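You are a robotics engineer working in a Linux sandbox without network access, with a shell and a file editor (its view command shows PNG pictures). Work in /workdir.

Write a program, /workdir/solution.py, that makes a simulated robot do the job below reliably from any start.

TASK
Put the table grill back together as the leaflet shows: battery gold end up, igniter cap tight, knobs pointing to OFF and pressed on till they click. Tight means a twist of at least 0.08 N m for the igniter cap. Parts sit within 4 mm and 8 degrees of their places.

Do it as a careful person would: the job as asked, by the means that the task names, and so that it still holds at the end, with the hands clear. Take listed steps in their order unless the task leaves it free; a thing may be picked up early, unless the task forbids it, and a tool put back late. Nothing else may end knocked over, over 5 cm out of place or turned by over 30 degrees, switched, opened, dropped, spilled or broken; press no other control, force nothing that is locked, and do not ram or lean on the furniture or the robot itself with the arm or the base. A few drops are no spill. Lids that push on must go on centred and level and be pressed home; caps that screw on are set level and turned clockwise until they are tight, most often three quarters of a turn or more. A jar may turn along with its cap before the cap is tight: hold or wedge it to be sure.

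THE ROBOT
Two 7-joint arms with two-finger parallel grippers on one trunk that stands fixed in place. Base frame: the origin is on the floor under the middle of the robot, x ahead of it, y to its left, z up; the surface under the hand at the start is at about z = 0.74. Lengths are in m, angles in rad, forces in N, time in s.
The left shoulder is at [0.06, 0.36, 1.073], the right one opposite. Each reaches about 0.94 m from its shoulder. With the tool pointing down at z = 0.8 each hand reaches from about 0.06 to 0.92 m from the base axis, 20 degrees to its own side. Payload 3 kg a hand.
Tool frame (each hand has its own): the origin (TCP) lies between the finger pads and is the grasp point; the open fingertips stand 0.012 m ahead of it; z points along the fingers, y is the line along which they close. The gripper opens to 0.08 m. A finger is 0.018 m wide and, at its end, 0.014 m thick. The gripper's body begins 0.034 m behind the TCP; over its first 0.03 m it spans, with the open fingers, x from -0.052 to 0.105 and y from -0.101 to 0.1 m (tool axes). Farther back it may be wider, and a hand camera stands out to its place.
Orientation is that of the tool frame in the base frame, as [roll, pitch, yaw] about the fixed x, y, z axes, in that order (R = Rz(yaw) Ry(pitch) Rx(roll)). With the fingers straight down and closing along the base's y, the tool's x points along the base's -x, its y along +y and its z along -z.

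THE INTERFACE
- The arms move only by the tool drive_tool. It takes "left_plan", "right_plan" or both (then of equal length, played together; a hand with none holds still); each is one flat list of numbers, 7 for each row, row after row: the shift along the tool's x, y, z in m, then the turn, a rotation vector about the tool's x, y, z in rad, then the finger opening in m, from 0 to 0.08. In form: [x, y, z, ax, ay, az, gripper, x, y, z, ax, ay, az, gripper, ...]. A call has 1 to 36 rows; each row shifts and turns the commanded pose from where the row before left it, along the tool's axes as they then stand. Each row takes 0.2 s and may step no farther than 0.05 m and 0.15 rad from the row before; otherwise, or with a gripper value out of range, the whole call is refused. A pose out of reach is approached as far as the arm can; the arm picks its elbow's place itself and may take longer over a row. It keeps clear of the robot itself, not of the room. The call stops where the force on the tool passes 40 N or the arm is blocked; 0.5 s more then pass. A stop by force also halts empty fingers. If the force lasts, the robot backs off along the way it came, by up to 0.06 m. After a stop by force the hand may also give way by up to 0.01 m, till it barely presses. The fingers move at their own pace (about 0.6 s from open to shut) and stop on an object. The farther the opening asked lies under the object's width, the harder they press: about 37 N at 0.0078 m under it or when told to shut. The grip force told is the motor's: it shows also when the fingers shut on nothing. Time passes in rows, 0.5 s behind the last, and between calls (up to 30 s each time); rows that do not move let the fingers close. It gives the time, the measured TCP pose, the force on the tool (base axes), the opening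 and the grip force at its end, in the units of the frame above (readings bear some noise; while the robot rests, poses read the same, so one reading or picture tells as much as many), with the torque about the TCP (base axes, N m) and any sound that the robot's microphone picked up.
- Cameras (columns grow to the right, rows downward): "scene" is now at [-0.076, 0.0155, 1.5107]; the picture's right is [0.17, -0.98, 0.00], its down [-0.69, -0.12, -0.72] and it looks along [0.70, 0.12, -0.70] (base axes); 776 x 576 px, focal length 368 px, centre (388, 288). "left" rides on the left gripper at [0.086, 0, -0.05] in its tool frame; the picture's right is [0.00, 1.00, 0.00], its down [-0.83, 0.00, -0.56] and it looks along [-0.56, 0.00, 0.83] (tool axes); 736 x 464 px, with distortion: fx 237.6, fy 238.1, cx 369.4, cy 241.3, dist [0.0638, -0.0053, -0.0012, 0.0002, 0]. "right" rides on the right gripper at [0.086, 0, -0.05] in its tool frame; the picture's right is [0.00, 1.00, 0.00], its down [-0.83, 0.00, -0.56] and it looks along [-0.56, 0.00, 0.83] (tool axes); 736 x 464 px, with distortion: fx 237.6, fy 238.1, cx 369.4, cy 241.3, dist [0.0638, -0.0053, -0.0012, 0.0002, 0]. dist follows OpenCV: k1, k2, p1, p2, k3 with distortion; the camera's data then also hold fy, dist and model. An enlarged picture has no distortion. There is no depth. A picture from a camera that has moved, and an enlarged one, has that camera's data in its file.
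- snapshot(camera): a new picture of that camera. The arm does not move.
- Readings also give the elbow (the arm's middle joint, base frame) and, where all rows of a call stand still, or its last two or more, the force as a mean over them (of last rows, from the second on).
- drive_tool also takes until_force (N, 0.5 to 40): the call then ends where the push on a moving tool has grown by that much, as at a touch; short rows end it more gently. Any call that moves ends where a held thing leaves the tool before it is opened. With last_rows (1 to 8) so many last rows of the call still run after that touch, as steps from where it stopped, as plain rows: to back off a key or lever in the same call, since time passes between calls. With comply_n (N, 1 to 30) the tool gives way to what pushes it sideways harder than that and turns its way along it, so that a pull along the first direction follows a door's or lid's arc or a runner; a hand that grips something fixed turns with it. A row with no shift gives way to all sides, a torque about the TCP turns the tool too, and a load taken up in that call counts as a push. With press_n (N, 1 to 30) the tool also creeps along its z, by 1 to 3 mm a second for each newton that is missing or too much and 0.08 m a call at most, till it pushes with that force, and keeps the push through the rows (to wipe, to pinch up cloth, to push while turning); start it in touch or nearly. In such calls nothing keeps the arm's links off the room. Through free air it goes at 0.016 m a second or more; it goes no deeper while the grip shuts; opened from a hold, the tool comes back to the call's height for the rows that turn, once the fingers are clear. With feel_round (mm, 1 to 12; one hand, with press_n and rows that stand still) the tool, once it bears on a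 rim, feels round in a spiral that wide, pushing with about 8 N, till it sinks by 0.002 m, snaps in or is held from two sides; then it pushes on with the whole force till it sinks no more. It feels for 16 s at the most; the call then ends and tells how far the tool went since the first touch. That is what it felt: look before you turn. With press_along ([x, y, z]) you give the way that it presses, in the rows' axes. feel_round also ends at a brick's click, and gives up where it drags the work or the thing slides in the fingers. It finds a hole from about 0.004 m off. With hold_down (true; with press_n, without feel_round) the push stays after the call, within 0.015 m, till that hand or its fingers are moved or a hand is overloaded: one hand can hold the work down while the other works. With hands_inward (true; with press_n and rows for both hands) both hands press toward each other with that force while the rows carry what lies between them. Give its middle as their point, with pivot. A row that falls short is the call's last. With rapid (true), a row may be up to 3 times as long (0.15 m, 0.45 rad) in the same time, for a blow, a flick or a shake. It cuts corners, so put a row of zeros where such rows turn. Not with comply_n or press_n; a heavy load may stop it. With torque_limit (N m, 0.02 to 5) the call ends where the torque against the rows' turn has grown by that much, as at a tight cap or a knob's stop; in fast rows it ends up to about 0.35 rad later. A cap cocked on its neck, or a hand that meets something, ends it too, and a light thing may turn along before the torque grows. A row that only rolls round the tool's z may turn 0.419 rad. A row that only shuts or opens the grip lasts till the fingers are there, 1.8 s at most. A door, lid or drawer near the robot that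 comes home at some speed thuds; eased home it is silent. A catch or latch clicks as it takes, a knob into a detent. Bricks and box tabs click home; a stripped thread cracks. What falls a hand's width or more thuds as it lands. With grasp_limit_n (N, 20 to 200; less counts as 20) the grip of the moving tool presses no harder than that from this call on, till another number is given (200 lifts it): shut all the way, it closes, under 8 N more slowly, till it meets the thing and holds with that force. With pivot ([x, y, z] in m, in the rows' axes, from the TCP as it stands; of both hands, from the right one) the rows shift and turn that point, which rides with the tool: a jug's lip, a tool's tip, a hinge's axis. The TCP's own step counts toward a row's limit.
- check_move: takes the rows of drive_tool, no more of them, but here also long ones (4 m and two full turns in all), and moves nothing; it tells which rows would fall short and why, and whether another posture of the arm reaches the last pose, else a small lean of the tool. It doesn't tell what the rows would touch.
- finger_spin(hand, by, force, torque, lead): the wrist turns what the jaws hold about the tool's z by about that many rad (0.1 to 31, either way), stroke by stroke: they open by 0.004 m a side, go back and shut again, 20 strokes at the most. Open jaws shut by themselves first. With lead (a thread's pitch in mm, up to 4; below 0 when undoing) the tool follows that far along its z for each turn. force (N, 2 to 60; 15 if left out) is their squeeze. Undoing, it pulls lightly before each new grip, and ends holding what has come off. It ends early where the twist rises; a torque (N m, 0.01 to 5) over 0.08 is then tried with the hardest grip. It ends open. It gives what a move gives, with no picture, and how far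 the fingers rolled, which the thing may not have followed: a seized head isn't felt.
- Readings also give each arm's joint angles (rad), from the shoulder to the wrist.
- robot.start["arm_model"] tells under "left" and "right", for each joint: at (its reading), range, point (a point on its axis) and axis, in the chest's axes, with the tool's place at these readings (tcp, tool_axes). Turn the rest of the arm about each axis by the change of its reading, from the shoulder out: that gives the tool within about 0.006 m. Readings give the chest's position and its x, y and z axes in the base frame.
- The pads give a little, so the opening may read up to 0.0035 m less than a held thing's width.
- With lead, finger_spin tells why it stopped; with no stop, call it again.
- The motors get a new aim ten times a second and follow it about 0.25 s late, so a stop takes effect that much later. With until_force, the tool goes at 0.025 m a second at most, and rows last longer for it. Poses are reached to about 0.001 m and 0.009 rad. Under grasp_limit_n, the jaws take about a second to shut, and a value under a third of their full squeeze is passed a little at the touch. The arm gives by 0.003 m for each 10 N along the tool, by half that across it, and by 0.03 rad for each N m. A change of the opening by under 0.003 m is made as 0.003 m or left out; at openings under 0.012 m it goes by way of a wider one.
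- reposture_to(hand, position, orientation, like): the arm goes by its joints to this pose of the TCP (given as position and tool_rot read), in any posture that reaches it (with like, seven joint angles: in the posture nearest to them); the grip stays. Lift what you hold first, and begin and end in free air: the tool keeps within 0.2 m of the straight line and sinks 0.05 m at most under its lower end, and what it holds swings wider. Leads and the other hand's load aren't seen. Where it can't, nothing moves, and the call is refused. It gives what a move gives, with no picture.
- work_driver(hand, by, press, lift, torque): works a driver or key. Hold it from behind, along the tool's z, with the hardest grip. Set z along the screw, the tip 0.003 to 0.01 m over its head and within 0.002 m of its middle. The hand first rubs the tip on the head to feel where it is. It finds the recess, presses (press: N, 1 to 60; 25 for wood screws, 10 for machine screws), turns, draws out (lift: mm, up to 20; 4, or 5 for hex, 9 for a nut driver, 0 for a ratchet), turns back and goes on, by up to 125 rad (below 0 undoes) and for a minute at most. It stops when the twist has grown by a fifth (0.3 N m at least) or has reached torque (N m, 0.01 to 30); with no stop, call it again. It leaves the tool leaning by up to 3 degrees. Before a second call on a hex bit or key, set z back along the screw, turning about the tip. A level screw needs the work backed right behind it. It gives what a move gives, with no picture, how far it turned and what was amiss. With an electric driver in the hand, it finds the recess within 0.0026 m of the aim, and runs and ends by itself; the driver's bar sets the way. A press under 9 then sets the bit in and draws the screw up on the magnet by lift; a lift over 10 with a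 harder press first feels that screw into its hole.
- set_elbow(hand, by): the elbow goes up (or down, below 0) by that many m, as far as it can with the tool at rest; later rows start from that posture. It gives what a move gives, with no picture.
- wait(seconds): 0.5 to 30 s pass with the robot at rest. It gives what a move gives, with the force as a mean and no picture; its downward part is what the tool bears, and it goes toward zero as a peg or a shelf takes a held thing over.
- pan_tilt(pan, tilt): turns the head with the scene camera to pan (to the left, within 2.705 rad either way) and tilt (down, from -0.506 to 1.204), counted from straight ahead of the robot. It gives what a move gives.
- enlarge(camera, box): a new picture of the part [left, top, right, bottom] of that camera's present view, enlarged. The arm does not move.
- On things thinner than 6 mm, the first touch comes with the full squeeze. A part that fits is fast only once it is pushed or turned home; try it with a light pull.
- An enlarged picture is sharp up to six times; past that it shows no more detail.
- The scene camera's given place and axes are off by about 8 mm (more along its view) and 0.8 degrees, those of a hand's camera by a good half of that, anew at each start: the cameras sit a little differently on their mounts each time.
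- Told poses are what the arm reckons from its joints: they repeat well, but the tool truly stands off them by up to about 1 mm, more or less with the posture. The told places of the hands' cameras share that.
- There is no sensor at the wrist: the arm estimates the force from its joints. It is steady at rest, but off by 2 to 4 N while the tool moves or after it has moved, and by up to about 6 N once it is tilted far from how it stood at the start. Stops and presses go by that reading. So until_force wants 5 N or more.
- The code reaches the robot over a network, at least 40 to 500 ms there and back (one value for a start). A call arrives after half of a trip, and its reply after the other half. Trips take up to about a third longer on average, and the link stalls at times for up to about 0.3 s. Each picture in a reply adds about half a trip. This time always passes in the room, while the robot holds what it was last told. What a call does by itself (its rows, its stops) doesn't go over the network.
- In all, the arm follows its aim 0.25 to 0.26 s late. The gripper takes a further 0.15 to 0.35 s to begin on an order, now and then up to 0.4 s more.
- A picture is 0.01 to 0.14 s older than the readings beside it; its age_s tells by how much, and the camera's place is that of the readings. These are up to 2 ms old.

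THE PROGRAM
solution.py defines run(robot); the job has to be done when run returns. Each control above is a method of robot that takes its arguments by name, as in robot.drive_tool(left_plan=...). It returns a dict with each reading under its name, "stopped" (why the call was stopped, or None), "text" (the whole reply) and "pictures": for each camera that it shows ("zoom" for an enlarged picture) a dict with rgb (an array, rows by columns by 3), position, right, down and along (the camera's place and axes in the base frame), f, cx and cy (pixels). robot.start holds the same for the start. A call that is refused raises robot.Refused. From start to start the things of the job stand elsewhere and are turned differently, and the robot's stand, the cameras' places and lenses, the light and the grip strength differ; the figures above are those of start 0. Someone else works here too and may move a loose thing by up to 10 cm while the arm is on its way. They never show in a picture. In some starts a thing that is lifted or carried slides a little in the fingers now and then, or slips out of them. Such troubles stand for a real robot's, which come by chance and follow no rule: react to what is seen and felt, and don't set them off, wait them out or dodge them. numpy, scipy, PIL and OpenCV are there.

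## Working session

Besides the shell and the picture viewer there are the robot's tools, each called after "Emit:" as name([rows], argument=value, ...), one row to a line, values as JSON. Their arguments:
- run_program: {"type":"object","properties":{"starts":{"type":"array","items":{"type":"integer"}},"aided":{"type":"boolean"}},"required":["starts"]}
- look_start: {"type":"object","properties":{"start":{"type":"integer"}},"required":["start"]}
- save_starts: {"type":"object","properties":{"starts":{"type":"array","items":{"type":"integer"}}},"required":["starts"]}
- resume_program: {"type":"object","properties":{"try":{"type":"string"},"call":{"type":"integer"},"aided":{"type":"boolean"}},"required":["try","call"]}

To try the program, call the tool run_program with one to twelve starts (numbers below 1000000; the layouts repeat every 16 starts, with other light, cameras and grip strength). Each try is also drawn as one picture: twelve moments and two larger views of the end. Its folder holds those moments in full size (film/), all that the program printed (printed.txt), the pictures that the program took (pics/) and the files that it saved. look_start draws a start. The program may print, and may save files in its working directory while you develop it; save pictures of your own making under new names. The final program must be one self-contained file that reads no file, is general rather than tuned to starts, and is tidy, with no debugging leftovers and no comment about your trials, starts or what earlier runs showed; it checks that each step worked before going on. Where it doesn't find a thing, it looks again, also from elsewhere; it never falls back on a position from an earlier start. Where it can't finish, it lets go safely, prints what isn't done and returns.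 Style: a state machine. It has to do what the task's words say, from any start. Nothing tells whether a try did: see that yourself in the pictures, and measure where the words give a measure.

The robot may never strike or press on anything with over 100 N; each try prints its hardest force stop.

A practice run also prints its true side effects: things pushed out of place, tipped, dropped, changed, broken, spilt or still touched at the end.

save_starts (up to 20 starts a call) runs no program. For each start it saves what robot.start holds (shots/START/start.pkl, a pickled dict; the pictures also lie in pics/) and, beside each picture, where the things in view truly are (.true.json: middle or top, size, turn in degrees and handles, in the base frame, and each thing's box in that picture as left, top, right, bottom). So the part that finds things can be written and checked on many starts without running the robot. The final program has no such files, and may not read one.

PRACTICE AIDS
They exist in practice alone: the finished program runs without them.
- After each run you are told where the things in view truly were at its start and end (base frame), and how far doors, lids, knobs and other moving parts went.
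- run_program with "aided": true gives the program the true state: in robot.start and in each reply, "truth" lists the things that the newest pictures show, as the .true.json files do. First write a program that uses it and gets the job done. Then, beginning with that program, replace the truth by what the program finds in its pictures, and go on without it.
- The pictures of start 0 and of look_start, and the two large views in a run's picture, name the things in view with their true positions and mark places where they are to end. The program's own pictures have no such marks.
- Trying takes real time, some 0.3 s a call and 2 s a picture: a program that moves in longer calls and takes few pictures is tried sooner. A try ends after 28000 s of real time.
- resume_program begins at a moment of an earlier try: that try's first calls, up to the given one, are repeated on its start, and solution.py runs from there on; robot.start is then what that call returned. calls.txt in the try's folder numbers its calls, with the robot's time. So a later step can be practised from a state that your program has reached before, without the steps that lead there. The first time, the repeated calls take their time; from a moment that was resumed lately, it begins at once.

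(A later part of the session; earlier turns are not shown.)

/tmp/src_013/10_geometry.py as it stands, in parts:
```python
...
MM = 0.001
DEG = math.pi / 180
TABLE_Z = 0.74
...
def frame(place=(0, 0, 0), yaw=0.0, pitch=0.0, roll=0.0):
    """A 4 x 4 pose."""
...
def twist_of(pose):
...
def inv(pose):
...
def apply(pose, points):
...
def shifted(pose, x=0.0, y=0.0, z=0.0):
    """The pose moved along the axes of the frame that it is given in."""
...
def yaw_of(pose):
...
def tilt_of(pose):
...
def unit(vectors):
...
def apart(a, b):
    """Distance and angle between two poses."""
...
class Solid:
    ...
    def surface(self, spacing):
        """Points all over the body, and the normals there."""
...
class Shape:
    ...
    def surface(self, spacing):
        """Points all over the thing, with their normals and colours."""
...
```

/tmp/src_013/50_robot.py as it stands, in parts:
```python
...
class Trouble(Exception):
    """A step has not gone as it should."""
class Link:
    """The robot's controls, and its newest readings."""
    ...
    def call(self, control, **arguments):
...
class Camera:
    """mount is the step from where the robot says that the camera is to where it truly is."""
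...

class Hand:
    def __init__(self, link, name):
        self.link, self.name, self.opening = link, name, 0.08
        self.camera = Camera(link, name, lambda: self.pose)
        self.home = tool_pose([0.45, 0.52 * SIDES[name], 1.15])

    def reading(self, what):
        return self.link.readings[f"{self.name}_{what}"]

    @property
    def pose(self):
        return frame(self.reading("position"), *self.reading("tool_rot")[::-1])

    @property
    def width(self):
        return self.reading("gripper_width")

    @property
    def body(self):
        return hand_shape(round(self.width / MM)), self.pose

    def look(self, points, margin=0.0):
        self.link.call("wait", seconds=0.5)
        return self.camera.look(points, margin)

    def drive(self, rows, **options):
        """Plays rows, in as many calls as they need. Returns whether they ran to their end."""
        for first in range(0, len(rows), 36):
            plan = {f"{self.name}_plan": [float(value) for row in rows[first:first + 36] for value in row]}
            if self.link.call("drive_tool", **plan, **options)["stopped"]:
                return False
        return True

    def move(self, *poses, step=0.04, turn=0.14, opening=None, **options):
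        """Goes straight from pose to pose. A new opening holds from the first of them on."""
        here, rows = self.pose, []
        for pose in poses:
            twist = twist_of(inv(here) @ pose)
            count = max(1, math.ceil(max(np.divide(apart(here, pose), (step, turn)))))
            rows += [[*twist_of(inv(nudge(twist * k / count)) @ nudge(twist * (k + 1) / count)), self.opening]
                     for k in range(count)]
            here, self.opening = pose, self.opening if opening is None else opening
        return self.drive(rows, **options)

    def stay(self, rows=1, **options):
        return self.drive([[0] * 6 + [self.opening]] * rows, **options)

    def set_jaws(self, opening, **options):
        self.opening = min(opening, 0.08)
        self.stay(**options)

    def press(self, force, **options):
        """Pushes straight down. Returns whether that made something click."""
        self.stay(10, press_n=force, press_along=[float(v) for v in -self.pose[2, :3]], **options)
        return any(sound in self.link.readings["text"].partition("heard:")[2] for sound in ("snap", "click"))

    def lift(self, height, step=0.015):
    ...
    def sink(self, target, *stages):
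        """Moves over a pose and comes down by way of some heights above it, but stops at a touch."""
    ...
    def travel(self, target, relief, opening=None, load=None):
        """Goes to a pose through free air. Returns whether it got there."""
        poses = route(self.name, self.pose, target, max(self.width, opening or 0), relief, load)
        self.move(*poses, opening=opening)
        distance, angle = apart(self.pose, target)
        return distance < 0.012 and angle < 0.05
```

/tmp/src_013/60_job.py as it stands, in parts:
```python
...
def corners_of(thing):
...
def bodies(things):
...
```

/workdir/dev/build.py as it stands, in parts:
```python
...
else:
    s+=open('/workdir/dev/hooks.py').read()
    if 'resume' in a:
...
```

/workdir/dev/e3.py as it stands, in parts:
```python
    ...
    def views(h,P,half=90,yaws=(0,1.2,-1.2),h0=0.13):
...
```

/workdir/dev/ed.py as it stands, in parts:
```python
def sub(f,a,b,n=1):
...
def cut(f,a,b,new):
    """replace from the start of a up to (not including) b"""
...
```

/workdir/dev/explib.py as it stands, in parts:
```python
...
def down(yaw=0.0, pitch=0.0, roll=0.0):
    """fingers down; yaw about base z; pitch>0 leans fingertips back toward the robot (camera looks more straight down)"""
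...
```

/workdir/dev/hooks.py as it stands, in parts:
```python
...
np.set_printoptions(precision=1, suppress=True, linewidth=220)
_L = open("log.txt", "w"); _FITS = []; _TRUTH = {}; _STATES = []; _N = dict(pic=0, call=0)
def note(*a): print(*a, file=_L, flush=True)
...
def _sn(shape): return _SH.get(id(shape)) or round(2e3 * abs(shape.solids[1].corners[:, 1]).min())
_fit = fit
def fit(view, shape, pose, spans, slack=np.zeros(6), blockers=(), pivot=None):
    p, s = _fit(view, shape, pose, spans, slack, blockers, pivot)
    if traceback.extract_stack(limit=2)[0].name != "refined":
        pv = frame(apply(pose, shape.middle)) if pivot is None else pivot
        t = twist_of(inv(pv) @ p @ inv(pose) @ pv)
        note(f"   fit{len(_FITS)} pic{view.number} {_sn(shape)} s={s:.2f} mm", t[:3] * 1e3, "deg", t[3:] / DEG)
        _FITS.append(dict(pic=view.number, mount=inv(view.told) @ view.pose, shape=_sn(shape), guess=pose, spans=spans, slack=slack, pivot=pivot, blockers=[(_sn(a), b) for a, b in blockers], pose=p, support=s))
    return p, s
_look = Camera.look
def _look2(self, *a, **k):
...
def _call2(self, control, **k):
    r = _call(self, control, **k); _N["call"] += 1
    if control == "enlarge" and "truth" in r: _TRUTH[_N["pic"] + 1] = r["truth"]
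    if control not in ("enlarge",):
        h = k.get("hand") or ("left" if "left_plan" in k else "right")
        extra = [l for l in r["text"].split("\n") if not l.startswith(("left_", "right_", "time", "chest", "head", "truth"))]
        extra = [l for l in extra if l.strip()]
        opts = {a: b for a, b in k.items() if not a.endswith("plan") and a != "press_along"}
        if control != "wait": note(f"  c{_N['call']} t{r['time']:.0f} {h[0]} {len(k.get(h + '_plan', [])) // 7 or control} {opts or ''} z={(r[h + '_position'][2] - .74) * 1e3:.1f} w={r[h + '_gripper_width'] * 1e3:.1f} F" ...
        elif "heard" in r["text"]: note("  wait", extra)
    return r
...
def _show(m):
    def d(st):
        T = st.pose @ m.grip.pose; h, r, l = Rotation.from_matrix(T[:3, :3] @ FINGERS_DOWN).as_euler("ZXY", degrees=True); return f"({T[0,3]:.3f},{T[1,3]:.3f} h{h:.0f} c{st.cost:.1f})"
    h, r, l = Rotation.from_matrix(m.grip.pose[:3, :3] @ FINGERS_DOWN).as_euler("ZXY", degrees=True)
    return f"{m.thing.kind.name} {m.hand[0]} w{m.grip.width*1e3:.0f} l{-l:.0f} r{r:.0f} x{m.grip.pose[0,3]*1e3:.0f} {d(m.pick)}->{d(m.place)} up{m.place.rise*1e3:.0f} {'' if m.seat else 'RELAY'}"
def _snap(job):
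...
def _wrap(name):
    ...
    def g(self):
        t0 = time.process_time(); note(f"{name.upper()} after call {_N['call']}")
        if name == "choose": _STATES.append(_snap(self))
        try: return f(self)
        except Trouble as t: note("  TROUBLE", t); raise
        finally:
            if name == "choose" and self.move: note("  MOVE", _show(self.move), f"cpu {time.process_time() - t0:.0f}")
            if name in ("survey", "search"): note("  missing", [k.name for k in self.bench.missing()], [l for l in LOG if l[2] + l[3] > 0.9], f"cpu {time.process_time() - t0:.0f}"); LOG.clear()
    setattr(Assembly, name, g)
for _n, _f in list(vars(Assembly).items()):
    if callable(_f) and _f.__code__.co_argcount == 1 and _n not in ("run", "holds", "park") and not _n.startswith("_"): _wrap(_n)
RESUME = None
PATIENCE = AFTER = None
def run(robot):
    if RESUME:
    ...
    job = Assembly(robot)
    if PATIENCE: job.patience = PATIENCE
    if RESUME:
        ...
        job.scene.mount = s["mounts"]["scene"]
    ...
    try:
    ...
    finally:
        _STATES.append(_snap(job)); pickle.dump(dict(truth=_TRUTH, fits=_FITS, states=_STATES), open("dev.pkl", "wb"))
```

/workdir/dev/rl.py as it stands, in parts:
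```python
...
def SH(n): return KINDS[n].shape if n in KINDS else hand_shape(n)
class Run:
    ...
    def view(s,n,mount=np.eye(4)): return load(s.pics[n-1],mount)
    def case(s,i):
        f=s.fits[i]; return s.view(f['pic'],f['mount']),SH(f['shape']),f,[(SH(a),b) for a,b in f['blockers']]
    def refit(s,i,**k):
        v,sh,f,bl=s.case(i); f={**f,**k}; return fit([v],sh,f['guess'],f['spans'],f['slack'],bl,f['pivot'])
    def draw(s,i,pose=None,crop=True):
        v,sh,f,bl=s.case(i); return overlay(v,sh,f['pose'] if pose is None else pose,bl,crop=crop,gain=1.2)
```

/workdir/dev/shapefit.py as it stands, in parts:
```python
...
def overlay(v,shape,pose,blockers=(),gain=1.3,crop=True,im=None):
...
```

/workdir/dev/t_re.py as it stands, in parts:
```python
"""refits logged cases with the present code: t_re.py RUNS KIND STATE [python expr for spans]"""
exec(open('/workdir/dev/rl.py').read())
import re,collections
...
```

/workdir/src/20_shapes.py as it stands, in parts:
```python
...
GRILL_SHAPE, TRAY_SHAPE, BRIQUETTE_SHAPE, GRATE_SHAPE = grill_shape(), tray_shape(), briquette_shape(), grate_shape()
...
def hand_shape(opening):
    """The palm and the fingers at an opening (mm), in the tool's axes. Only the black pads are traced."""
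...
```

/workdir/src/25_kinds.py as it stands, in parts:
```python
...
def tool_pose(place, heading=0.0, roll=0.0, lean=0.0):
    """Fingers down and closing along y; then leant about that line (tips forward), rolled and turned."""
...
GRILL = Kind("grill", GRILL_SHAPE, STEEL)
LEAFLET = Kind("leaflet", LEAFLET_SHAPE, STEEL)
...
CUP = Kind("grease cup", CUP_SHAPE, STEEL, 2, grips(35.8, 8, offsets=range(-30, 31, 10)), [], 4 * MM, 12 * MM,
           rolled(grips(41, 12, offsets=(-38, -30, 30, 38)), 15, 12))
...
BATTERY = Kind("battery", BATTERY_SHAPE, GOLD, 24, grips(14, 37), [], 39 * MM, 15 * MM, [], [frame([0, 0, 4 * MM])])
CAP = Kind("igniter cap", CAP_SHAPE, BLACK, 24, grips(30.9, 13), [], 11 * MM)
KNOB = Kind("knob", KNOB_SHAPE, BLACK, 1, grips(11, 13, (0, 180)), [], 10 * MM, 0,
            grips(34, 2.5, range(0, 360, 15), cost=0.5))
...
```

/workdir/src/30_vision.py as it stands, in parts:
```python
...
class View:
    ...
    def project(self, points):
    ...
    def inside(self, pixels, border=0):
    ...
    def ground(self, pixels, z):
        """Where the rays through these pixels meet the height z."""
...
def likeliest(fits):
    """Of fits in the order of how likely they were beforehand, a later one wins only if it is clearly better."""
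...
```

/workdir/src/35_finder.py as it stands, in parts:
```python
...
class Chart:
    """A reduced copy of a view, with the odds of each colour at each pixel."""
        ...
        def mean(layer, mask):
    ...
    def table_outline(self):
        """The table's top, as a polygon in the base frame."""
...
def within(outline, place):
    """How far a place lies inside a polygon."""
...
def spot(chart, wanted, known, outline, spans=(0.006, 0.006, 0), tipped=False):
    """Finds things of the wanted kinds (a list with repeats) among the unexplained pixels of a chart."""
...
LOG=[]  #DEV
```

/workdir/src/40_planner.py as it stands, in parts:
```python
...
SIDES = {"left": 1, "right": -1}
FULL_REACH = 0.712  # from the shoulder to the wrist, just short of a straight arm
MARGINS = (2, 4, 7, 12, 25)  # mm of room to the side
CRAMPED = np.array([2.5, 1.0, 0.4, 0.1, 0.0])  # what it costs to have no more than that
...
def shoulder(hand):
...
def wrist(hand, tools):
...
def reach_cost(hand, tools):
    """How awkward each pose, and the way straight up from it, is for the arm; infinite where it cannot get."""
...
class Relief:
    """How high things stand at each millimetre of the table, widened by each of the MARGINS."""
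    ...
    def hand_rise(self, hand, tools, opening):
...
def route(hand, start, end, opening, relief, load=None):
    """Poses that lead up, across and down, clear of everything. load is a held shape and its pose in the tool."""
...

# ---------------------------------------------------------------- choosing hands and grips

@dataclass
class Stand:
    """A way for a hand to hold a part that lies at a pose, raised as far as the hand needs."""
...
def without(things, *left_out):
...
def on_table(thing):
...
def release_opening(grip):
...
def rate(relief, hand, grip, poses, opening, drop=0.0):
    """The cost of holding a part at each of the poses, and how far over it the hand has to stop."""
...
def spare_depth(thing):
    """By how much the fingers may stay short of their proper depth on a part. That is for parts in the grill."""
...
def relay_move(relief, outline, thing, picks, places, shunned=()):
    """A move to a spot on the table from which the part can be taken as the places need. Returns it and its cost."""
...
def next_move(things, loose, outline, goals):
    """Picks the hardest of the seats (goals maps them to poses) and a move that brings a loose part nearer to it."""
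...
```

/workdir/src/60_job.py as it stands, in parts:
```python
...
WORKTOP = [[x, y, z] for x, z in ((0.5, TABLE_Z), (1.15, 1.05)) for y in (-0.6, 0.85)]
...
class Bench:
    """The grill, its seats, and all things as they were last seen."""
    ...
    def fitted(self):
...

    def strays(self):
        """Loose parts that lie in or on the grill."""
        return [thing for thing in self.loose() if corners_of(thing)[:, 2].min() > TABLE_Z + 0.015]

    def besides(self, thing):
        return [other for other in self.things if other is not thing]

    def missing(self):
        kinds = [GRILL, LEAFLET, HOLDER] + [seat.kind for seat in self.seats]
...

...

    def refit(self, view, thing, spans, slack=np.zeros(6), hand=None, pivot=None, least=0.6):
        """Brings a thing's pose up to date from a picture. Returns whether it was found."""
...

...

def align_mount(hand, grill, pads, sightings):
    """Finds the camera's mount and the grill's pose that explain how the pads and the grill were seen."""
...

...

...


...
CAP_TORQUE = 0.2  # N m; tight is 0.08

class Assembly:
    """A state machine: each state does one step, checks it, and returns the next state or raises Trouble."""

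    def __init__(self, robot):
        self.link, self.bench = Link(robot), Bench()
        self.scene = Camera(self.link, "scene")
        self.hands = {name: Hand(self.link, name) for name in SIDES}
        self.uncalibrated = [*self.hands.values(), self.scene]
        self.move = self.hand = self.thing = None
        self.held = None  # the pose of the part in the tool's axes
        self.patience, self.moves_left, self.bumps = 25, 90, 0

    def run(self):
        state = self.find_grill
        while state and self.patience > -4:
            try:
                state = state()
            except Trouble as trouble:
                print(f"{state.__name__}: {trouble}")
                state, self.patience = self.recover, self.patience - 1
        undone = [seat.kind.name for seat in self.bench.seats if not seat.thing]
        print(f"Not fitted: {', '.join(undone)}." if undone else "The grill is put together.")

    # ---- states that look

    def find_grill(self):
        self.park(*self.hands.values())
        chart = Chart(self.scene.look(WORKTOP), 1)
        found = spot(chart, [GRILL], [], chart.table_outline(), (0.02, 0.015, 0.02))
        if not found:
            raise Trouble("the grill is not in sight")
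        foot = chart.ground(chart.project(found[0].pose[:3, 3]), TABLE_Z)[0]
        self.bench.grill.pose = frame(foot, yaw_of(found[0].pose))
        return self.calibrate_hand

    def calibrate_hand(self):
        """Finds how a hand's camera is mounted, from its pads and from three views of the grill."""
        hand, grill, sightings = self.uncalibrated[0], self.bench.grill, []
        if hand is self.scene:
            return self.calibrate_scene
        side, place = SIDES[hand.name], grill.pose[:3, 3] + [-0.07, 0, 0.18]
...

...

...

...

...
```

View /workdir/runs/013_start3/film.png

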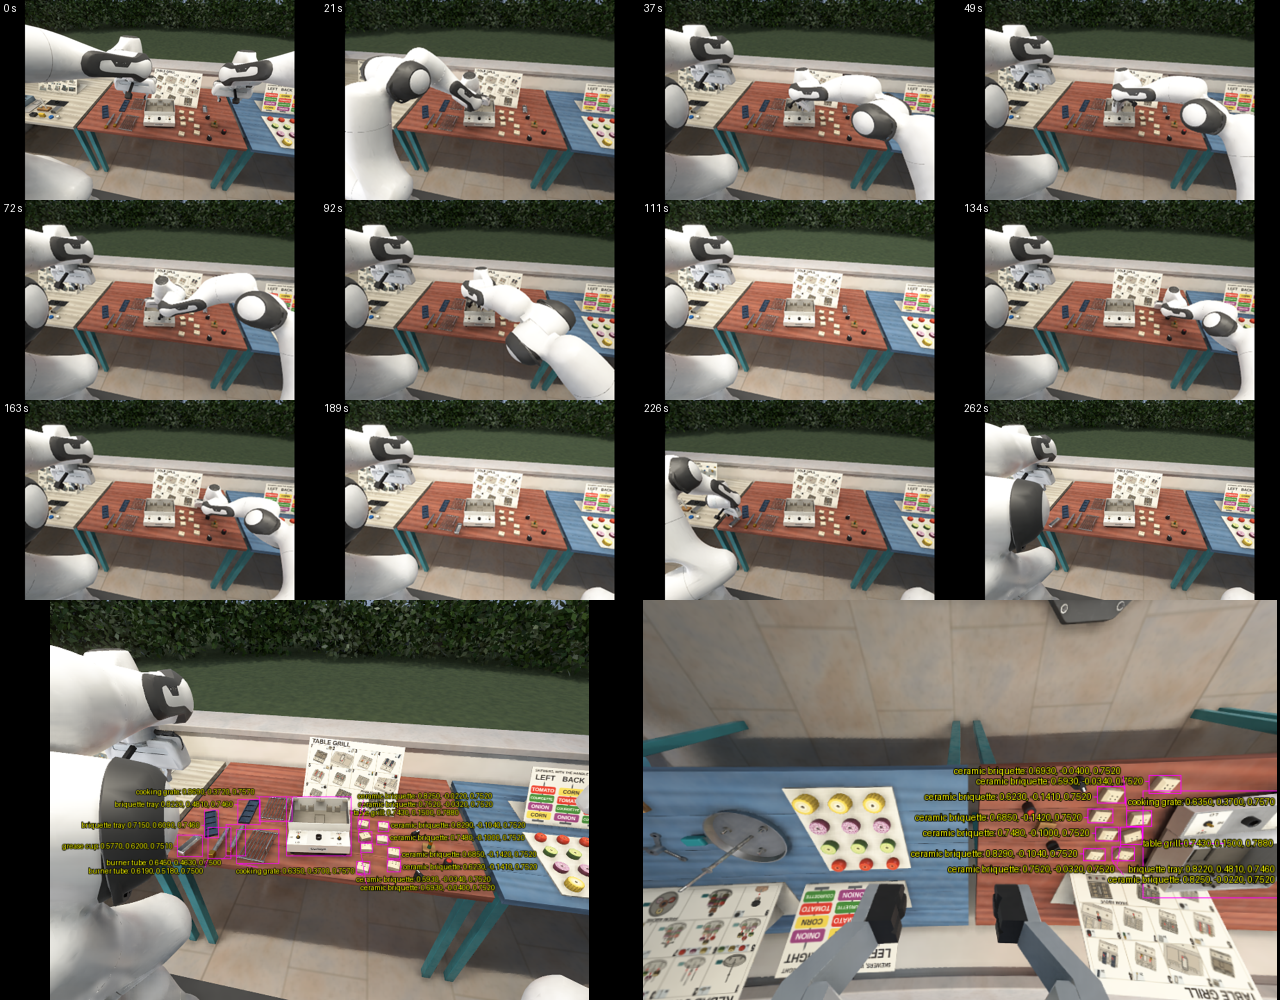

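```bash
cd /workdir && cat > /tmp/e.py <<'EOF'
exec(open('dev/ed.py').read())
f='src/50_robot.py'
cut(f,'class Hand:','    def drive(','''class Hand:
    """drift is the step from where the robot says that the tool is to where its camera last showed it to be."""

    def __init__(self, link, name):
        self.link, self.name, self.opening, self.drift = link, name, 0.08, np.zeros(3)
        self.camera = Camera(link, name, lambda: self.pose)
        self.home = tool_pose([0.45, 0.52 * SIDES[name], 1.15])

    def reading(self, what):
        return self.link.readings[f"{self.name}_{what}"]

    @property
    def pose(self):
        return frame(self.reading("position") + self.drift, *self.reading("tool_rot")[::-1])

    @property
    def width(self):
        return self.reading("gripper_width")

    @property
    def holds(self):
        return self.opening == 0 and self.width > 1.5 * MM

    @property
    def body(self):
        return hand_shape(round(self.width / MM)), self.pose

    def look(self, points, margin=0.0):
        self.link.call("wait", seconds=0.5)
        view = self.camera.look(points, margin)
        view.hand, view.pose, view.blockers = self, shifted(view.pose, *self.drift), [self.body]
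        return view

    def correct(self, view, error):
        """Notes that the hand, and so its newest view, truly stand off by so much."""
        self.drift = self.drift + error
        view.pose, view.blockers = shifted(view.pose, *error), [self.body]

    def raise_elbow(self):
        """Keeps the elbow from sagging sideways, off the table and where the arm knows its pose best."""
        axis = unit(wrist(self.name, self.pose[None])[0] - shoulder(self.name))
        swing = np.cross(axis, self.reading("elbow") - shoulder(self.name))
        sag = np.linalg.norm(swing) - swing @ unit(np.cross(axis, [0, 0, 1]))
        if sag > 0.3 * np.linalg.norm(swing):
            self.link.call("set_elbow", hand=self.name, by=float(sag))

''')
sub(f,'''        self.move(*poses, opening=opening)
        distance''','''        self.move(*poses, opening=opening)
        distance''')
sub(f,'''        poses = route(self.name''','''        if not load:
            self.raise_elbow()
        poses = route(self.name''')
sub(f,'''    def press(self, force, **options):
        """Pushes straight down. Returns whether that made something click."""
        self.stay(10, press_n=force, press_along=[float(v) for v in -self.pose[2, :3]], **options)
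''','''    def pressing(self, force):
        return {"press_n": force, "press_along": [float(value) for value in -self.pose[2, :3]]}

    def press(self, force, **options):
        """Pushes straight down. Returns whether that made something click."""
        self.stay(10, **self.pressing(force), **options)
''')

f='src/60_job.py'
cut(f,'    def strays(','    def missing(','''    def strays(self):
        """Loose parts that lie in or on the grill."""
        return [thing for thing in self.loose() if not on_table(thing)]

''')
cut(f,'    def refit(','def align_mount','''    def forget(self, thing):
        self.things = without(self.things, thing)

    def match(self, views, thing, spans, slack=np.zeros(6), pivot=None, guess=None):
        guess = thing.pose if guess is None else guess
        return fit(views, thing.kind.shape, guess, spans, slack, bodies(without(self.things, thing)), pivot)

    def follow(self, view, thing, shift, turn, least=0.6, anchor=False):
        """Finds a thing that can only have slid and turned on what it rests on. Returns whether it was found.

        An anchor tells where the hand truly is: a part tells its height, the grill all of its place.
        """
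        turn *= thing.kind.turns <= 4 or tilt_of(thing.pose) > 0.5
        pose, support = self.match([view], thing, [shift, shift, 0.008 * anchor, 0, 0, turn], [0, 0, MM, 0, 0, 0])
        if support < least:
            return False
        error = (thing.pose - pose)[:3, 3] * (1 if anchor and thing is self.grill else np.array([0, 0, 1]))
        if anchor:
            view.hand.correct(view, error)
        change = shifted(pose, *error) @ inv(thing.pose)
        for rider in self.fitted() if thing is self.grill else [thing]:
            rider.pose = change @ rider.pose
        return True

    def locate(self, views, thing, near):
        """Finds a part that lies in the grill near a pose, perhaps askew. Returns the share of its edges found."""
        turns, slack = thing.kind.turns <= 4, [0, 0, 0, 0.04, 0.04, 0]
        fits = [self.match(views, thing, [0.004, 0.004, MM, 0, 0, 0.1 * turns], np.multiply(slack, 0.3), guess=near)]
        for shift, tilt, turn in ((0.008, 0, 0.15), (0.012, 0.3, 0.3)):
            if likeliest(fits)[1] < 0.85:
                fits.append(self.match(views, thing, [shift] * 3 + [tilt, tilt, turn * turns], slack, guess=near))
        thing.pose, support = likeliest(fits)
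        return support

    def is_home(self, thing, seat):
        goal, shape = self.goal(seat, thing.pose), thing.kind.shape
        aside = np.linalg.norm((apply(thing.pose, shape.middle) - apply(goal, shape.middle))[:2])
        proud = np.abs(corners_of(thing) - apply(goal, shape.corners))[:, 2].max()
        turned = apart(thing.pose, goal)[1] if thing.kind.turns <= 4 else tilt_of(thing.pose)
        LOG.append(f"aside {aside / MM:.1f} proud {proud / MM:.1f} turned {turned / DEG:.1f}")  #DEV
        return aside < 3.2 * MM and proud < 2.5 * MM and turned < 6 * DEG


''')
cut(f,'class Assembly:',None,'''class Assembly:
    """A state machine: each state does one step, checks it, and returns the next state or raises Trouble."""

    def __init__(self, robot):
        self.link, self.bench = Link(robot), Bench()
        self.scene = Camera(self.link, "scene")
        self.hands = {name: Hand(self.link, name) for name in SIDES}
        self.uncalibrated = [*self.hands.values(), self.scene]
        self.move = self.hand = self.thing = self.seat = None
        self.held = None  # the pose of the part in the tool's axes
        self.views = []  # of the part since it was let go
        self.unreviewed = []  # seats filled in the present step of the leaflet
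        self.stale = False  # whether the table has to be surveyed again
        self.patience, self.moves_left, self.bumps = 25, 90, 0

    def run(self):
        state = self.find_grill
        while state and self.patience > -4:
            try:
                state = state()
            except Trouble as trouble:
                print(f"{state.__name__}: {trouble}")
                state, self.patience = self.recover, self.patience - 1
        undone = [seat.kind.name for seat in self.bench.seats if not seat.thing]
        print(f"Not fitted: {', '.join(undone)}." if undone else "The grill is put together.")

    # ---- states that find the things

    def find_grill(self):
        self.park(*self.hands.values())
        chart = Chart(self.scene.look(WORKTOP), 1)
        found = spot(chart, [GRILL], [], chart.table_outline(), (0.02, 0.015, 0.02))
        if not found:
            raise Trouble("the grill is not in sight")
        foot = chart.ground(chart.project(found[0].pose[:3, 3]), TABLE_Z)[0]
        self.bench.grill.pose = frame(foot, yaw_of(found[0].pose))
        return self.calibrate_hand

    def calibrate_hand(self):
        """Finds how a hand's camera is mounted, from its pads and from several views of the grill."""
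        hand, grill, pads, sightings = self.uncalibrated[0], self.bench.grill, None, []
        if hand is self.scene:
            return self.calibrate_scene
        side, place = SIDES[hand.name], grill.pose[:3, 3] + [-0.07, 0, 0.18]
        line = (place - shoulder(hand.name)) * [1, 1, 0]
        place -= unit(line) * max(np.linalg.norm(line) - 0.76, 0)
        for heading, lean in ((0.7, 0), (-0.2, 0.35), (-1.3, 0)):
            self.go(hand, tool_pose(place, side * heading, lean=lean), 0.02)
            if not pads:
                shape, tool = hand.body
                view = hand.look(apply(tool, shape.points), 0.02)
                seen, support = fit([view], shape, tool, [0.018] * 3 + [0] * 3, [0] * 3 + [0.015] * 3, pivot=tool)
                if support < 0.6:
                    continue
                pads = inv(tool) @ view.told, inv(view.pose) @ seen
                hand.camera.mount = inv(pads[1] @ pads[0])
            view, seen = hand.look(corners_of(grill), 0.02), grill.pose
            for reach in (0.012 if sightings else 0.05, 0.004):
                seen, support = fit([view], GRILL_SHAPE, seen, [reach, reach, 0.008, 0, 0, 0.06],
                                    [0, 0, 0, 0.03, 0.03, 0])
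            if support > 0.6:
                sightings.append((view.told, inv(view.pose) @ seen))
                align_mount(hand, grill, pads, sightings)
        if len(sightings) < 2:
            raise Trouble(f"the {hand.name} camera does not show the fingers and the grill")
        self.uncalibrated.remove(hand)
        return self.calibrate_hand

    def calibrate_scene(self):
        self.park(*self.hands.values())
        view = self.scene.look(corners_of(self.bench.grill), 0.04)
        seen, support = fit([view], GRILL_SHAPE, self.bench.grill.pose, [0.045, 0.045, 0.04, 0, 0, 0.05],
                            [0, 0, 0, 0.02, 0.02, 0])
        if support < 0.65:
            raise Trouble("the scene camera does not show the grill where the hands saw it")
        self.scene.mount = inv(view.told) @ self.bench.grill.pose @ inv(seen) @ view.pose
        self.uncalibrated.remove(self.scene)
        return self.survey

    def survey(self):
        """Finds all things on the table anew, with the arms out of the way."""
        bench, self.stale = self.bench, False
        self.park(*self.hands.values())
        if not bench.follow(self.scene.look(corners_of(bench.grill), 0.1), bench.grill, 0.11, 0.3):
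            raise Trouble("the grill is not in sight")
        chart = Chart(self.scene.look(WORKTOP), 1)
        bench.outline, bench.things = chart.table_outline(), bench.fitted() + bench.strays()
        bench.things += spot(chart, [LEAFLET], bench.things, bench.outline, (0.02, 0.02, 0))
        low, high = bench.outline[:, 1].min() + 0.2, bench.outline[:, 1].max() - 0.2
        for y in np.linspace(low, high, math.ceil((high - low) / 0.28) + 1):
            view = self.scene.look([[0.5, y, TABLE_Z], [1.02, y, TABLE_Z + 0.04],
                                    [0.75, y - 0.24, TABLE_Z], [0.75, y + 0.24, TABLE_Z]])
            bench.things += spot(Chart(view), bench.missing(), bench.things, bench.outline)
        return self.choose

    # ---- states that move a part

    def choose(self):
        bench = self.bench
        empty = [seat for seat in bench.seats if not seat.thing]
        kind = empty[0].kind if empty else None
        self.moves_left, self.bumps = self.moves_left - 1, 0
        if self.moves_left < 0 or self.patience <= 0:
            return self.finish
        if any(seat.kind is not kind for seat in self.unreviewed):
            return self.review
        if not empty:
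            return self.finish
        if self.stale:
            return self.survey
        loose = bench.strays()[:1] or [thing for thing in bench.loose() if thing.kind is kind]
        if not loose:
            raise Trouble(f"no {kind.name} is in sight")
        move = next_move(bench.things, loose, bench.outline,
                         {seat: bench.goal(seat) for seat in empty if seat.kind is loose[0].kind})
        if not move:
            raise Trouble(f"there is no way to move a {kind.name}")
        self.move, self.hand, self.thing, self.seat = move, self.hands[move.hand], move.thing, move.place.seat
        self.thing.pose = move.pick.pose
        return self.approach

    def approach(self):
        """Goes over the part and looks where exactly it and its neighbours lie."""
        bench, hand, thing, move = self.bench, self.hand, self.thing, self.move
        self.go(hand, shifted(thing.pose @ move.grip.pose, z=0.065), move.grip.opening)
        view = hand.look(corners_of(thing), 0.05)
        if not bench.follow(view, thing, 0.016, 0.1, 0.6 if on_table(thing) else 0.4, anchor=True):
            bench.forget(thing)
            raise Trouble(f"the {thing.kind.name} is no longer where it was")
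        for other in without(bench.loose(), thing):
            if other.kind is not LEAFLET and view.inside(view.project(corners_of(other))).all():
                bench.follow(view, other, 0.009, 0.08)
        cost, rise = rate(Relief(without(bench.things, thing)), hand.name, move.grip, thing.pose[None],
                          move.grip.opening, spare_depth(thing))
        move.pick = Stand(cost[0], thing.pose, rise[0])
        if np.isinf(move.pick.cost):
            return self.choose
        return self.grasp if move.grip.width else self.slide

    def slide(self):
        """Draws the part along the table under the shut fingertips."""
        hand, thing, move = self.hand, self.thing, self.move
        if not hand.sink(thing.pose @ move.grip.pose, 3 * MM):
            raise Trouble(f"something is in the way over the {thing.kind.name}")
        hand.press(8)
        start = hand.pose
        hand.move(shifted(start, *(move.place.pose - thing.pose)[:2, 3]), step=0.008, **hand.pressing(8))
        thing.pose = shifted(thing.pose, *(hand.pose - start)[:2, 3])
        hand.lift(0.065)
        return self.check_spot

    def grasp(self):
        hand, thing, grip = self.hand, self.thing, self.move.grip
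        tool = shifted(thing.pose @ grip.pose, z=self.move.pick.rise)
        if not hand.sink(tool, 0.02, 0):
            raise Trouble(f"something is in the way beside the {thing.kind.name}")
        hand.set_jaws(0, grasp_limit_n=20 if thing.kind is CUP else 200)
        least = 0 if grip in thing.kind.makeshifts else grip.width - 4.5 * MM
        if not hand.holds or not least < hand.width < grip.width + 2.5 * MM:
            hand.set_jaws(grip.opening)
            raise Trouble(f"the {thing.kind.name} is not between the fingers")
        self.held = inv(tool) @ thing.pose
        if not hand.lift(0.04, 0.01):
            raise Trouble(f"the {thing.kind.name} has not come along")
        return self.carry

    def carry(self):
        """Takes the part over its place and looks how it sits in the fingers."""
        bench, hand, thing, place = self.bench, self.hand, self.thing, self.move.place
        relief, tool = Relief(without(bench.things, thing)), place.pose @ inv(self.held)
        rise = max(relief.hand_rise(hand.name, tool[None], hand.width)[0, 3] + 0.005, thing.kind.entry + 0.025,
                   relief.rise(thing.kind.shape.surface(6 * MM), place.pose[None])[0, 3] + 0.012)
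        if not hand.travel(shifted(tool, z=rise), relief, load=(thing.kind.shape, self.held)) or not hand.holds:
            raise Trouble(f"the {thing.kind.name} has not arrived")
        thing.pose = hand.pose @ self.held
        if self.move.grip in thing.kind.makeshifts:
            return self.lay_down
        view = hand.look(corners_of(thing), 0.02)
        for shift, turn, least in ((0.008, 0.15, 0.72), (0.018, 0.6, 0.6)):
            pose, support = bench.match([view], thing, [shift, 0, shift, 0.03, turn, 0], [0, MM, 0, 0, 0, 0.02],
                                        hand.pose)
            if support >= least:
                thing.pose, self.held = pose, inv(hand.pose) @ pose
                return self.aim if place.seat else self.rake if place.raked else self.lay_down
        if place.seat or place.raked:
            raise Trouble(f"the {thing.kind.name} has slipped in the fingers")
        return self.lay_down

    def rake(self):
        """Dips the grate in behind a part that the fingers cannot get at, draws it out, and takes the grate back."""
        hand, stroke = self.hand, self.move.place
        self.move, self.stale = replace(self.move, place=self.move.pick), True
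        if not hand.sink(stroke.pose @ inv(self.held), 0.02, 0):
            raise Trouble(f"something is in the way behind the {stroke.raked.kind.name}")
        start = hand.pose
        hand.move(shifted(start, *stroke.pull), step=5 * MM, until_force=10)
        stroke.raked.pose = shifted(stroke.raked.pose, *(hand.pose - start)[:2, 3])
        hand.move(shifted(hand.pose, *-6 * MM * unit(stroke.pull)))
        return self.carry

    def lay_down(self):
        """Lays the part on the table, from where it will be taken another way."""
        hand, thing, move = self.hand, self.thing, self.move
        tool = move.place.pose @ inv(self.held)
        hand.sink(tool, 0.02, 0.5 * MM)
        if hand.holds and hand.pose[2, 3] > tool[2, 3] + 6 * MM and self.bumped():
            raise Trouble(f"something is in the way under the {thing.kind.name}")
        self.let_go(move.grip.opening)
        return self.check_spot

    def aim(self):
        """Looks where exactly the seat is, and whether the hand has room there as it holds the part now."""
        bench, hand, thing, move, seat = self.bench, self.hand, self.thing, self.move, self.seat
        view = hand.look([move.place.pose[:3, 3]], 0.13)
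        if not bench.follow(view, bench.grill, 0.012, 0.03, 0.5, anchor=True):
            raise Trouble("the grill is no longer where it was")
        if seat.within:
            bench.follow(view, seat.within.thing, 0.002, 0.01)
        goal, grip = bench.goal(seat, thing.pose), replace(move.grip, pose=inv(self.held))
        cost, rise = rate(Relief(without(bench.things, thing)), hand.name, grip, goal[None], release_opening(grip),
                          thing.kind.drop)
        distance, angle = apart(grip.pose, move.grip.pose)
        if np.isinf(cost[0]) and (distance > 3 * MM or angle > 0.04):
            raise Trouble(f"the {thing.kind.name} cannot be put in as it is held now")
        move.place = Stand(cost[0], goal, rise[0] if np.isfinite(cost[0]) else move.place.rise, seat)
        return {CAP: self.set_cap_on, KNOB: self.press_knob_on}.get(thing.kind, self.put_in)

    def put_in(self):
        hand, place = self.hand, self.move.place
        tool, rise = place.pose @ inv(self.held), place.rise + 0.5 * MM
        hand.sink(tool, max(self.thing.kind.entry, rise) + 0.008, rise)
        if hand.holds and hand.pose[2, 3] > tool[2, 3] + rise + 2.5 * MM:
            if self.bumped():
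                return self.carry
            hand.press(8, feel_round=3)
        self.let_go(release_opening(self.move.grip))
        return self.check_seat

    def press_knob_on(self):
        hand, tool = self.hand, self.move.place.pose @ inv(self.held)
        hand.sink(tool, 0.02, 0.012)
        clicked = hand.press(8)
        if not clicked and hand.pose[2, 3] > tool[2, 3] + 5 * MM:
            clicked = hand.press(12, feel_round=3)
        clicked = clicked or hand.press(18) or hand.press(30)
        if clicked or not hand.move(shifted(hand.pose, z=0.04), step=0.003, until_force=8):
            self.let_go(release_opening(self.move.grip))
            return self.check_seat
        if self.bumped():
            return self.carry
        raise Trouble("the knob does not click")

    def set_cap_on(self):
        hand, tool = self.hand, self.move.place.pose @ inv(self.held)
        hand.sink(tool, 0.028, 0.013)
        hand.press(6)
        if not hand.holds:
            raise Trouble("the cap has slipped out of the fingers")
        if hand.pose[2, 3] > tool[2, 3] + 9 * MM:
            if self.bumped():
                return self.carry
            raise Trouble("the cap does not go onto its neck")
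        hand.set_jaws(release_opening(self.move.grip))
        self.held, self.thing.pose, self.views = None, self.move.place.pose, []
        return self.screw_cap_down

    def screw_cap_down(self):
        """Turns the cap in strokes that keep the fingers off the firebox, until it resists twice running."""
        hand, stalls = self.hand, 0
        start = tool_pose(self.thing.pose[:3, 3] + [0, 0, 0.028], yaw_of(self.bench.grill.pose) + 0.7)
        for _ in range(30):
            hand.move(start)
            reply = self.link.call("finger_spin", hand=hand.name, by=1.6, force=30, torque=CAP_TORQUE, lead=2)
            stalls = stalls + 1 if "twist" in (reply["stopped"] or "") else 0
            if stalls == 2:
                hand.move(start)
                hand.lift(0.06)
                return self.check_seat
        raise Trouble("the cap does not get tight")

    # ---- states that check

    def check_spot(self):
        """Looks how the part has come to lie on the table."""
        bench, thing = self.bench, self.thing
        view = self.hand.look(corners_of(thing), 0.04)
        if not bench.follow(view, thing, 0.008, 0.1, 0.8) and not bench.follow(view, thing, 0.025, 0.9):
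            raise Trouble(f"the {thing.kind.name} is not where it was let go")
        return self.choose

    def check_seat(self):
        """Looks how the part lies in its seat; in doubt, from more sides. Only then does it count as fitted."""
        bench, thing, seat = self.bench, self.thing, self.seat
        goal = bench.goal(seat, thing.pose)
        view = self.hand.look(apply(goal, thing.kind.shape.corners), 0.06)
        bench.follow(view, bench.grill, 0.006, 0.02, 0.5, anchor=True)
        self.views.append(view)
        support = bench.locate(self.views, thing, goal)
        if bench.is_home(thing, seat) and support > (0.45 if self.views[1:] else 0.7):
            seat.thing = thing
            self.unreviewed.append(seat)
            return self.choose
        if len(self.views) < 3:
            return self.change_view
        if support < 0.45:
            bench.forget(thing)
            raise Trouble(f"the {thing.kind.name} is not where it was let go")
        print(f"The {thing.kind.name} is not in its seat yet.")
        return self.choose

    def change_view(self):
        self.look_down_on(apply(self.thing.pose, self.thing.kind.shape.middle), self.views)
        return self.check_seat

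    def review(self):
        """Before the next step of the leaflet, looks whether the parts of this one have stayed in their seats."""
        bench, seats, self.unreviewed = self.bench, self.unreviewed[:-1], []
        if seats:
            points = np.vstack([corners_of(seat.thing) for seat in seats])
            self.look_down_on(points.mean(0))
            view = self.hand.look(points, 0.06)
            bench.follow(view, bench.grill, 0.012, 0.03, 0.5, anchor=True)
        while seats:
            seat = seats.pop()
            thing, seat.thing = seat.thing, None
            if bench.locate([view], thing, thing.pose) < 0.5 or not bench.is_home(thing, seat):
                self.thing, self.seat, self.views, self.unreviewed = thing, seat, [view], seats
                return self.change_view
            seat.thing = thing
        return self.choose

    # ---- states that get out of trouble, and the end

    def recover(self):
        """Has a part that is still held laid down on the table; then everything is looked at again."""
        bench, hand, thing, move = self.bench, self.hand, self.thing, self.move
        self.link.call("wait", seconds=1)
        self.stale = True
        if self.held is not None and hand.holds:
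            hold = {(hand.name, move.grip): move.pick} if thing.kind is not BATTERY else None
            relay = relay_move(Relief(without(bench.things, thing)), bench.outline, thing, hold, hold,
                               [] if move.place.seat else [move.place.pose])[0]
            self.move = relay or replace(move, place=move.pick)
            return self.carry
        if self.held is not None:
            bench.forget(thing)
            self.held = None
        return self.finish if self.patience <= 0 else self.find_grill if self.uncalibrated else self.survey

    def finish(self):
        self.park(*self.hands.values())

    # ---- helpers

    def bumped(self):
        """Counts a touch that came too early. Returns whether to try once more."""
        self.bumps += 1
        return self.bumps < 3

    def let_go(self, opening):
        self.hand.set_jaws(opening)
        self.held, self.thing.pose, self.views = None, self.move.place.pose, []
        self.hand.lift(0.065)

    def look_down_on(self, point, earlier=()):
        """Brings a hand's camera over a point, on another side of it than in the earlier views."""
        name, tool = vantage(point, [view.pose[:3, 3] for view in earlier], self.hand and self.hand.name)
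        self.hand = self.hands[name]
        self.go(self.hand, tool)

    def go(self, hand, target, opening=None):
        self.park(*without(self.hands.values(), hand))
        if not hand.travel(target, Relief(self.bench.things), opening):
            raise Trouble(f"the {hand.name} hand has not got where it should")

    def park(self, *hands):
        for hand in hands:
            if apart(hand.pose, hand.home)[0] > 0.03:
                hand.travel(hand.home, Relief(self.bench.things))
            hand.drift = np.zeros(3)


def run(robot):
    Assembly(robot).run()
''')
sub('src/40_planner.py','''

# ---------------------------------------------------------------- choosing hands''','''

def vantage(point, eyes, favourite):
    """A hand and its pose for a steep look at a point, from another side than the eyes have seen it."""
    height, options = max(point[2] + 0.1, TABLE_Z + 0.17), []
    for heading, lean, slant in itertools.product(np.arange(24) * 15 * DEG, (0, 0.2, 0.4), (0.2, 0.4)):
        tool = tool_pose([0, 0, height], heading, lean=lean)
        eye, ahead = apply(tool, HAND_EYE), np.array([math.cos(heading), math.sin(heading), 0])
        tool = shifted(tool, *(point - eye - ahead * (eye - point)[2] * math.tan(lean + slant))[:2])
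        cost = 2 * lean + slant + sum(3 * max(unit((point - old)[:2]) @ ahead[:2], 0) for old in eyes)
        options += [(cost + reach_cost(hand, tool[None])[0] + (hand != favourite), hand, tool) for hand in SIDES]
    return min(options, key=lambda option: option[0])[1:]


# ---------------------------------------------------------------- choosing hands''')
sub('src/40_planner.py','''MARGINS = ''','''HAND_EYE = (0.086, 0, -0.05)  # where the camera rides, in the tool's axes
MARGINS = ''')

f='dev/hooks.py'
cut(f,'_fit = fit','_look = Camera','''_fit = fit
def fit(views, shape, pose, spans, slack=np.zeros(6), blockers=(), pivot=None):
    p, s = _fit(views, shape, pose, spans, slack, blockers, pivot)
    if traceback.extract_stack(limit=2)[0].name != "refined":
        pv = frame(apply(pose, shape.middle)) if pivot is None else pivot
        t = twist_of(inv(pv) @ p @ inv(pose) @ pv)
        note(f"   fit{len(_FITS)} pic{'+'.join(str(v.number) for v in views)} {_sn(shape)} s={s:.2f} mm", t[:3] * 1e3, "deg", t[3:] / DEG)
        _FITS.append(dict(pic=views[-1].number, views=[(v.number, inv(v.told) @ v.pose, [(_sn(a), b) for a, b in v.blockers]) for v in views], shape=_sn(shape), guess=pose, spans=spans, slack=slack, pivot=pivot, blockers=[(_sn(a), b) for a, b in blockers], pose=p, support=s))
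    return p, s
''')
sub(f,'''f"Tz={r[h + '_torque'][2]:.2f}", r''','''f"e{r[h + '_elbow'][2]:.2f} j3={r[h + '_joint angles'][2]:.1f}", r''')
sub(f,'''    if control == "enlarge" and "truth" in r''','''    if "left_position" in r: _CALLS.append((_N["call"], control, {a: b for a, b in r.items() if a not in ("pictures", "truth", "text")}))
    if control == "enlarge" and "truth" in r''')
sub(f,'_FITS = [];','_FITS = []; _CALLS = [];')
sub(f,'fits=_FITS,','fits=_FITS, calls=_CALLS,')
sub(f,"{'' if m.seat else 'RELAY'}","{'' if m.place.seat else 'RAKE' if m.place.raked else 'RELAY'}")
sub(f,'''            if name in ("survey"''','''            if name in ("check_seat", "review"): note("  HOME", LOG, "drift", self.hand.drift * 1e3); LOG.clear()
            if name in ("survey"''')
sub(f,'("run", "holds", "park")','("run", "bumped", "park")')
sub(f,'''            if name == "choose" and self.move: note''','''            if name == "choose" and self.move is not m0: note''')
sub(f,'t0 = time.process_time(); note','t0 = time.process_time(); m0 = self.move; note')
sub(f,'''    if PATIENCE: job''','''    job.scene_log = LOG
    if PATIENCE: job''')
sub(f,'''[l for l in LOG if l[2] + l[3] > 0.9]''','''[l for l in LOG if not isinstance(l, str) and l[2] + l[3] > 0.9]''')
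f='dev/rl.py'
cut(f,'    def case(',None,'''    def case(s,i):
        f=s.fits[i]; vs=[]
        for n,m,bl in f.get('views') or [(f['pic'],f['mount'],[])]:
            vs.append(s.view(n,m)); vs[-1].blockers=[(SH(a),b) for a,b in bl]
        return vs,SH(f['shape']),f,[(SH(a),b) for a,b in f['blockers']]
    def refit(s,i,**k):
        v,sh,f,bl=s.case(i); f={**f,**k}; return fit(v,sh,f['guess'],f['spans'],f['slack'],bl,f['pivot'])
    def draw(s,i,pose=None,crop=True):
        v,sh,f,bl=s.case(i); return overlay(v[-1],sh,f['pose'] if pose is None else pose,bl,crop=crop,gain=1.2)
''')
EOF
python3 /tmp/e.py && python3 dev/build.py -p 6
```

```text
1877 lines
```

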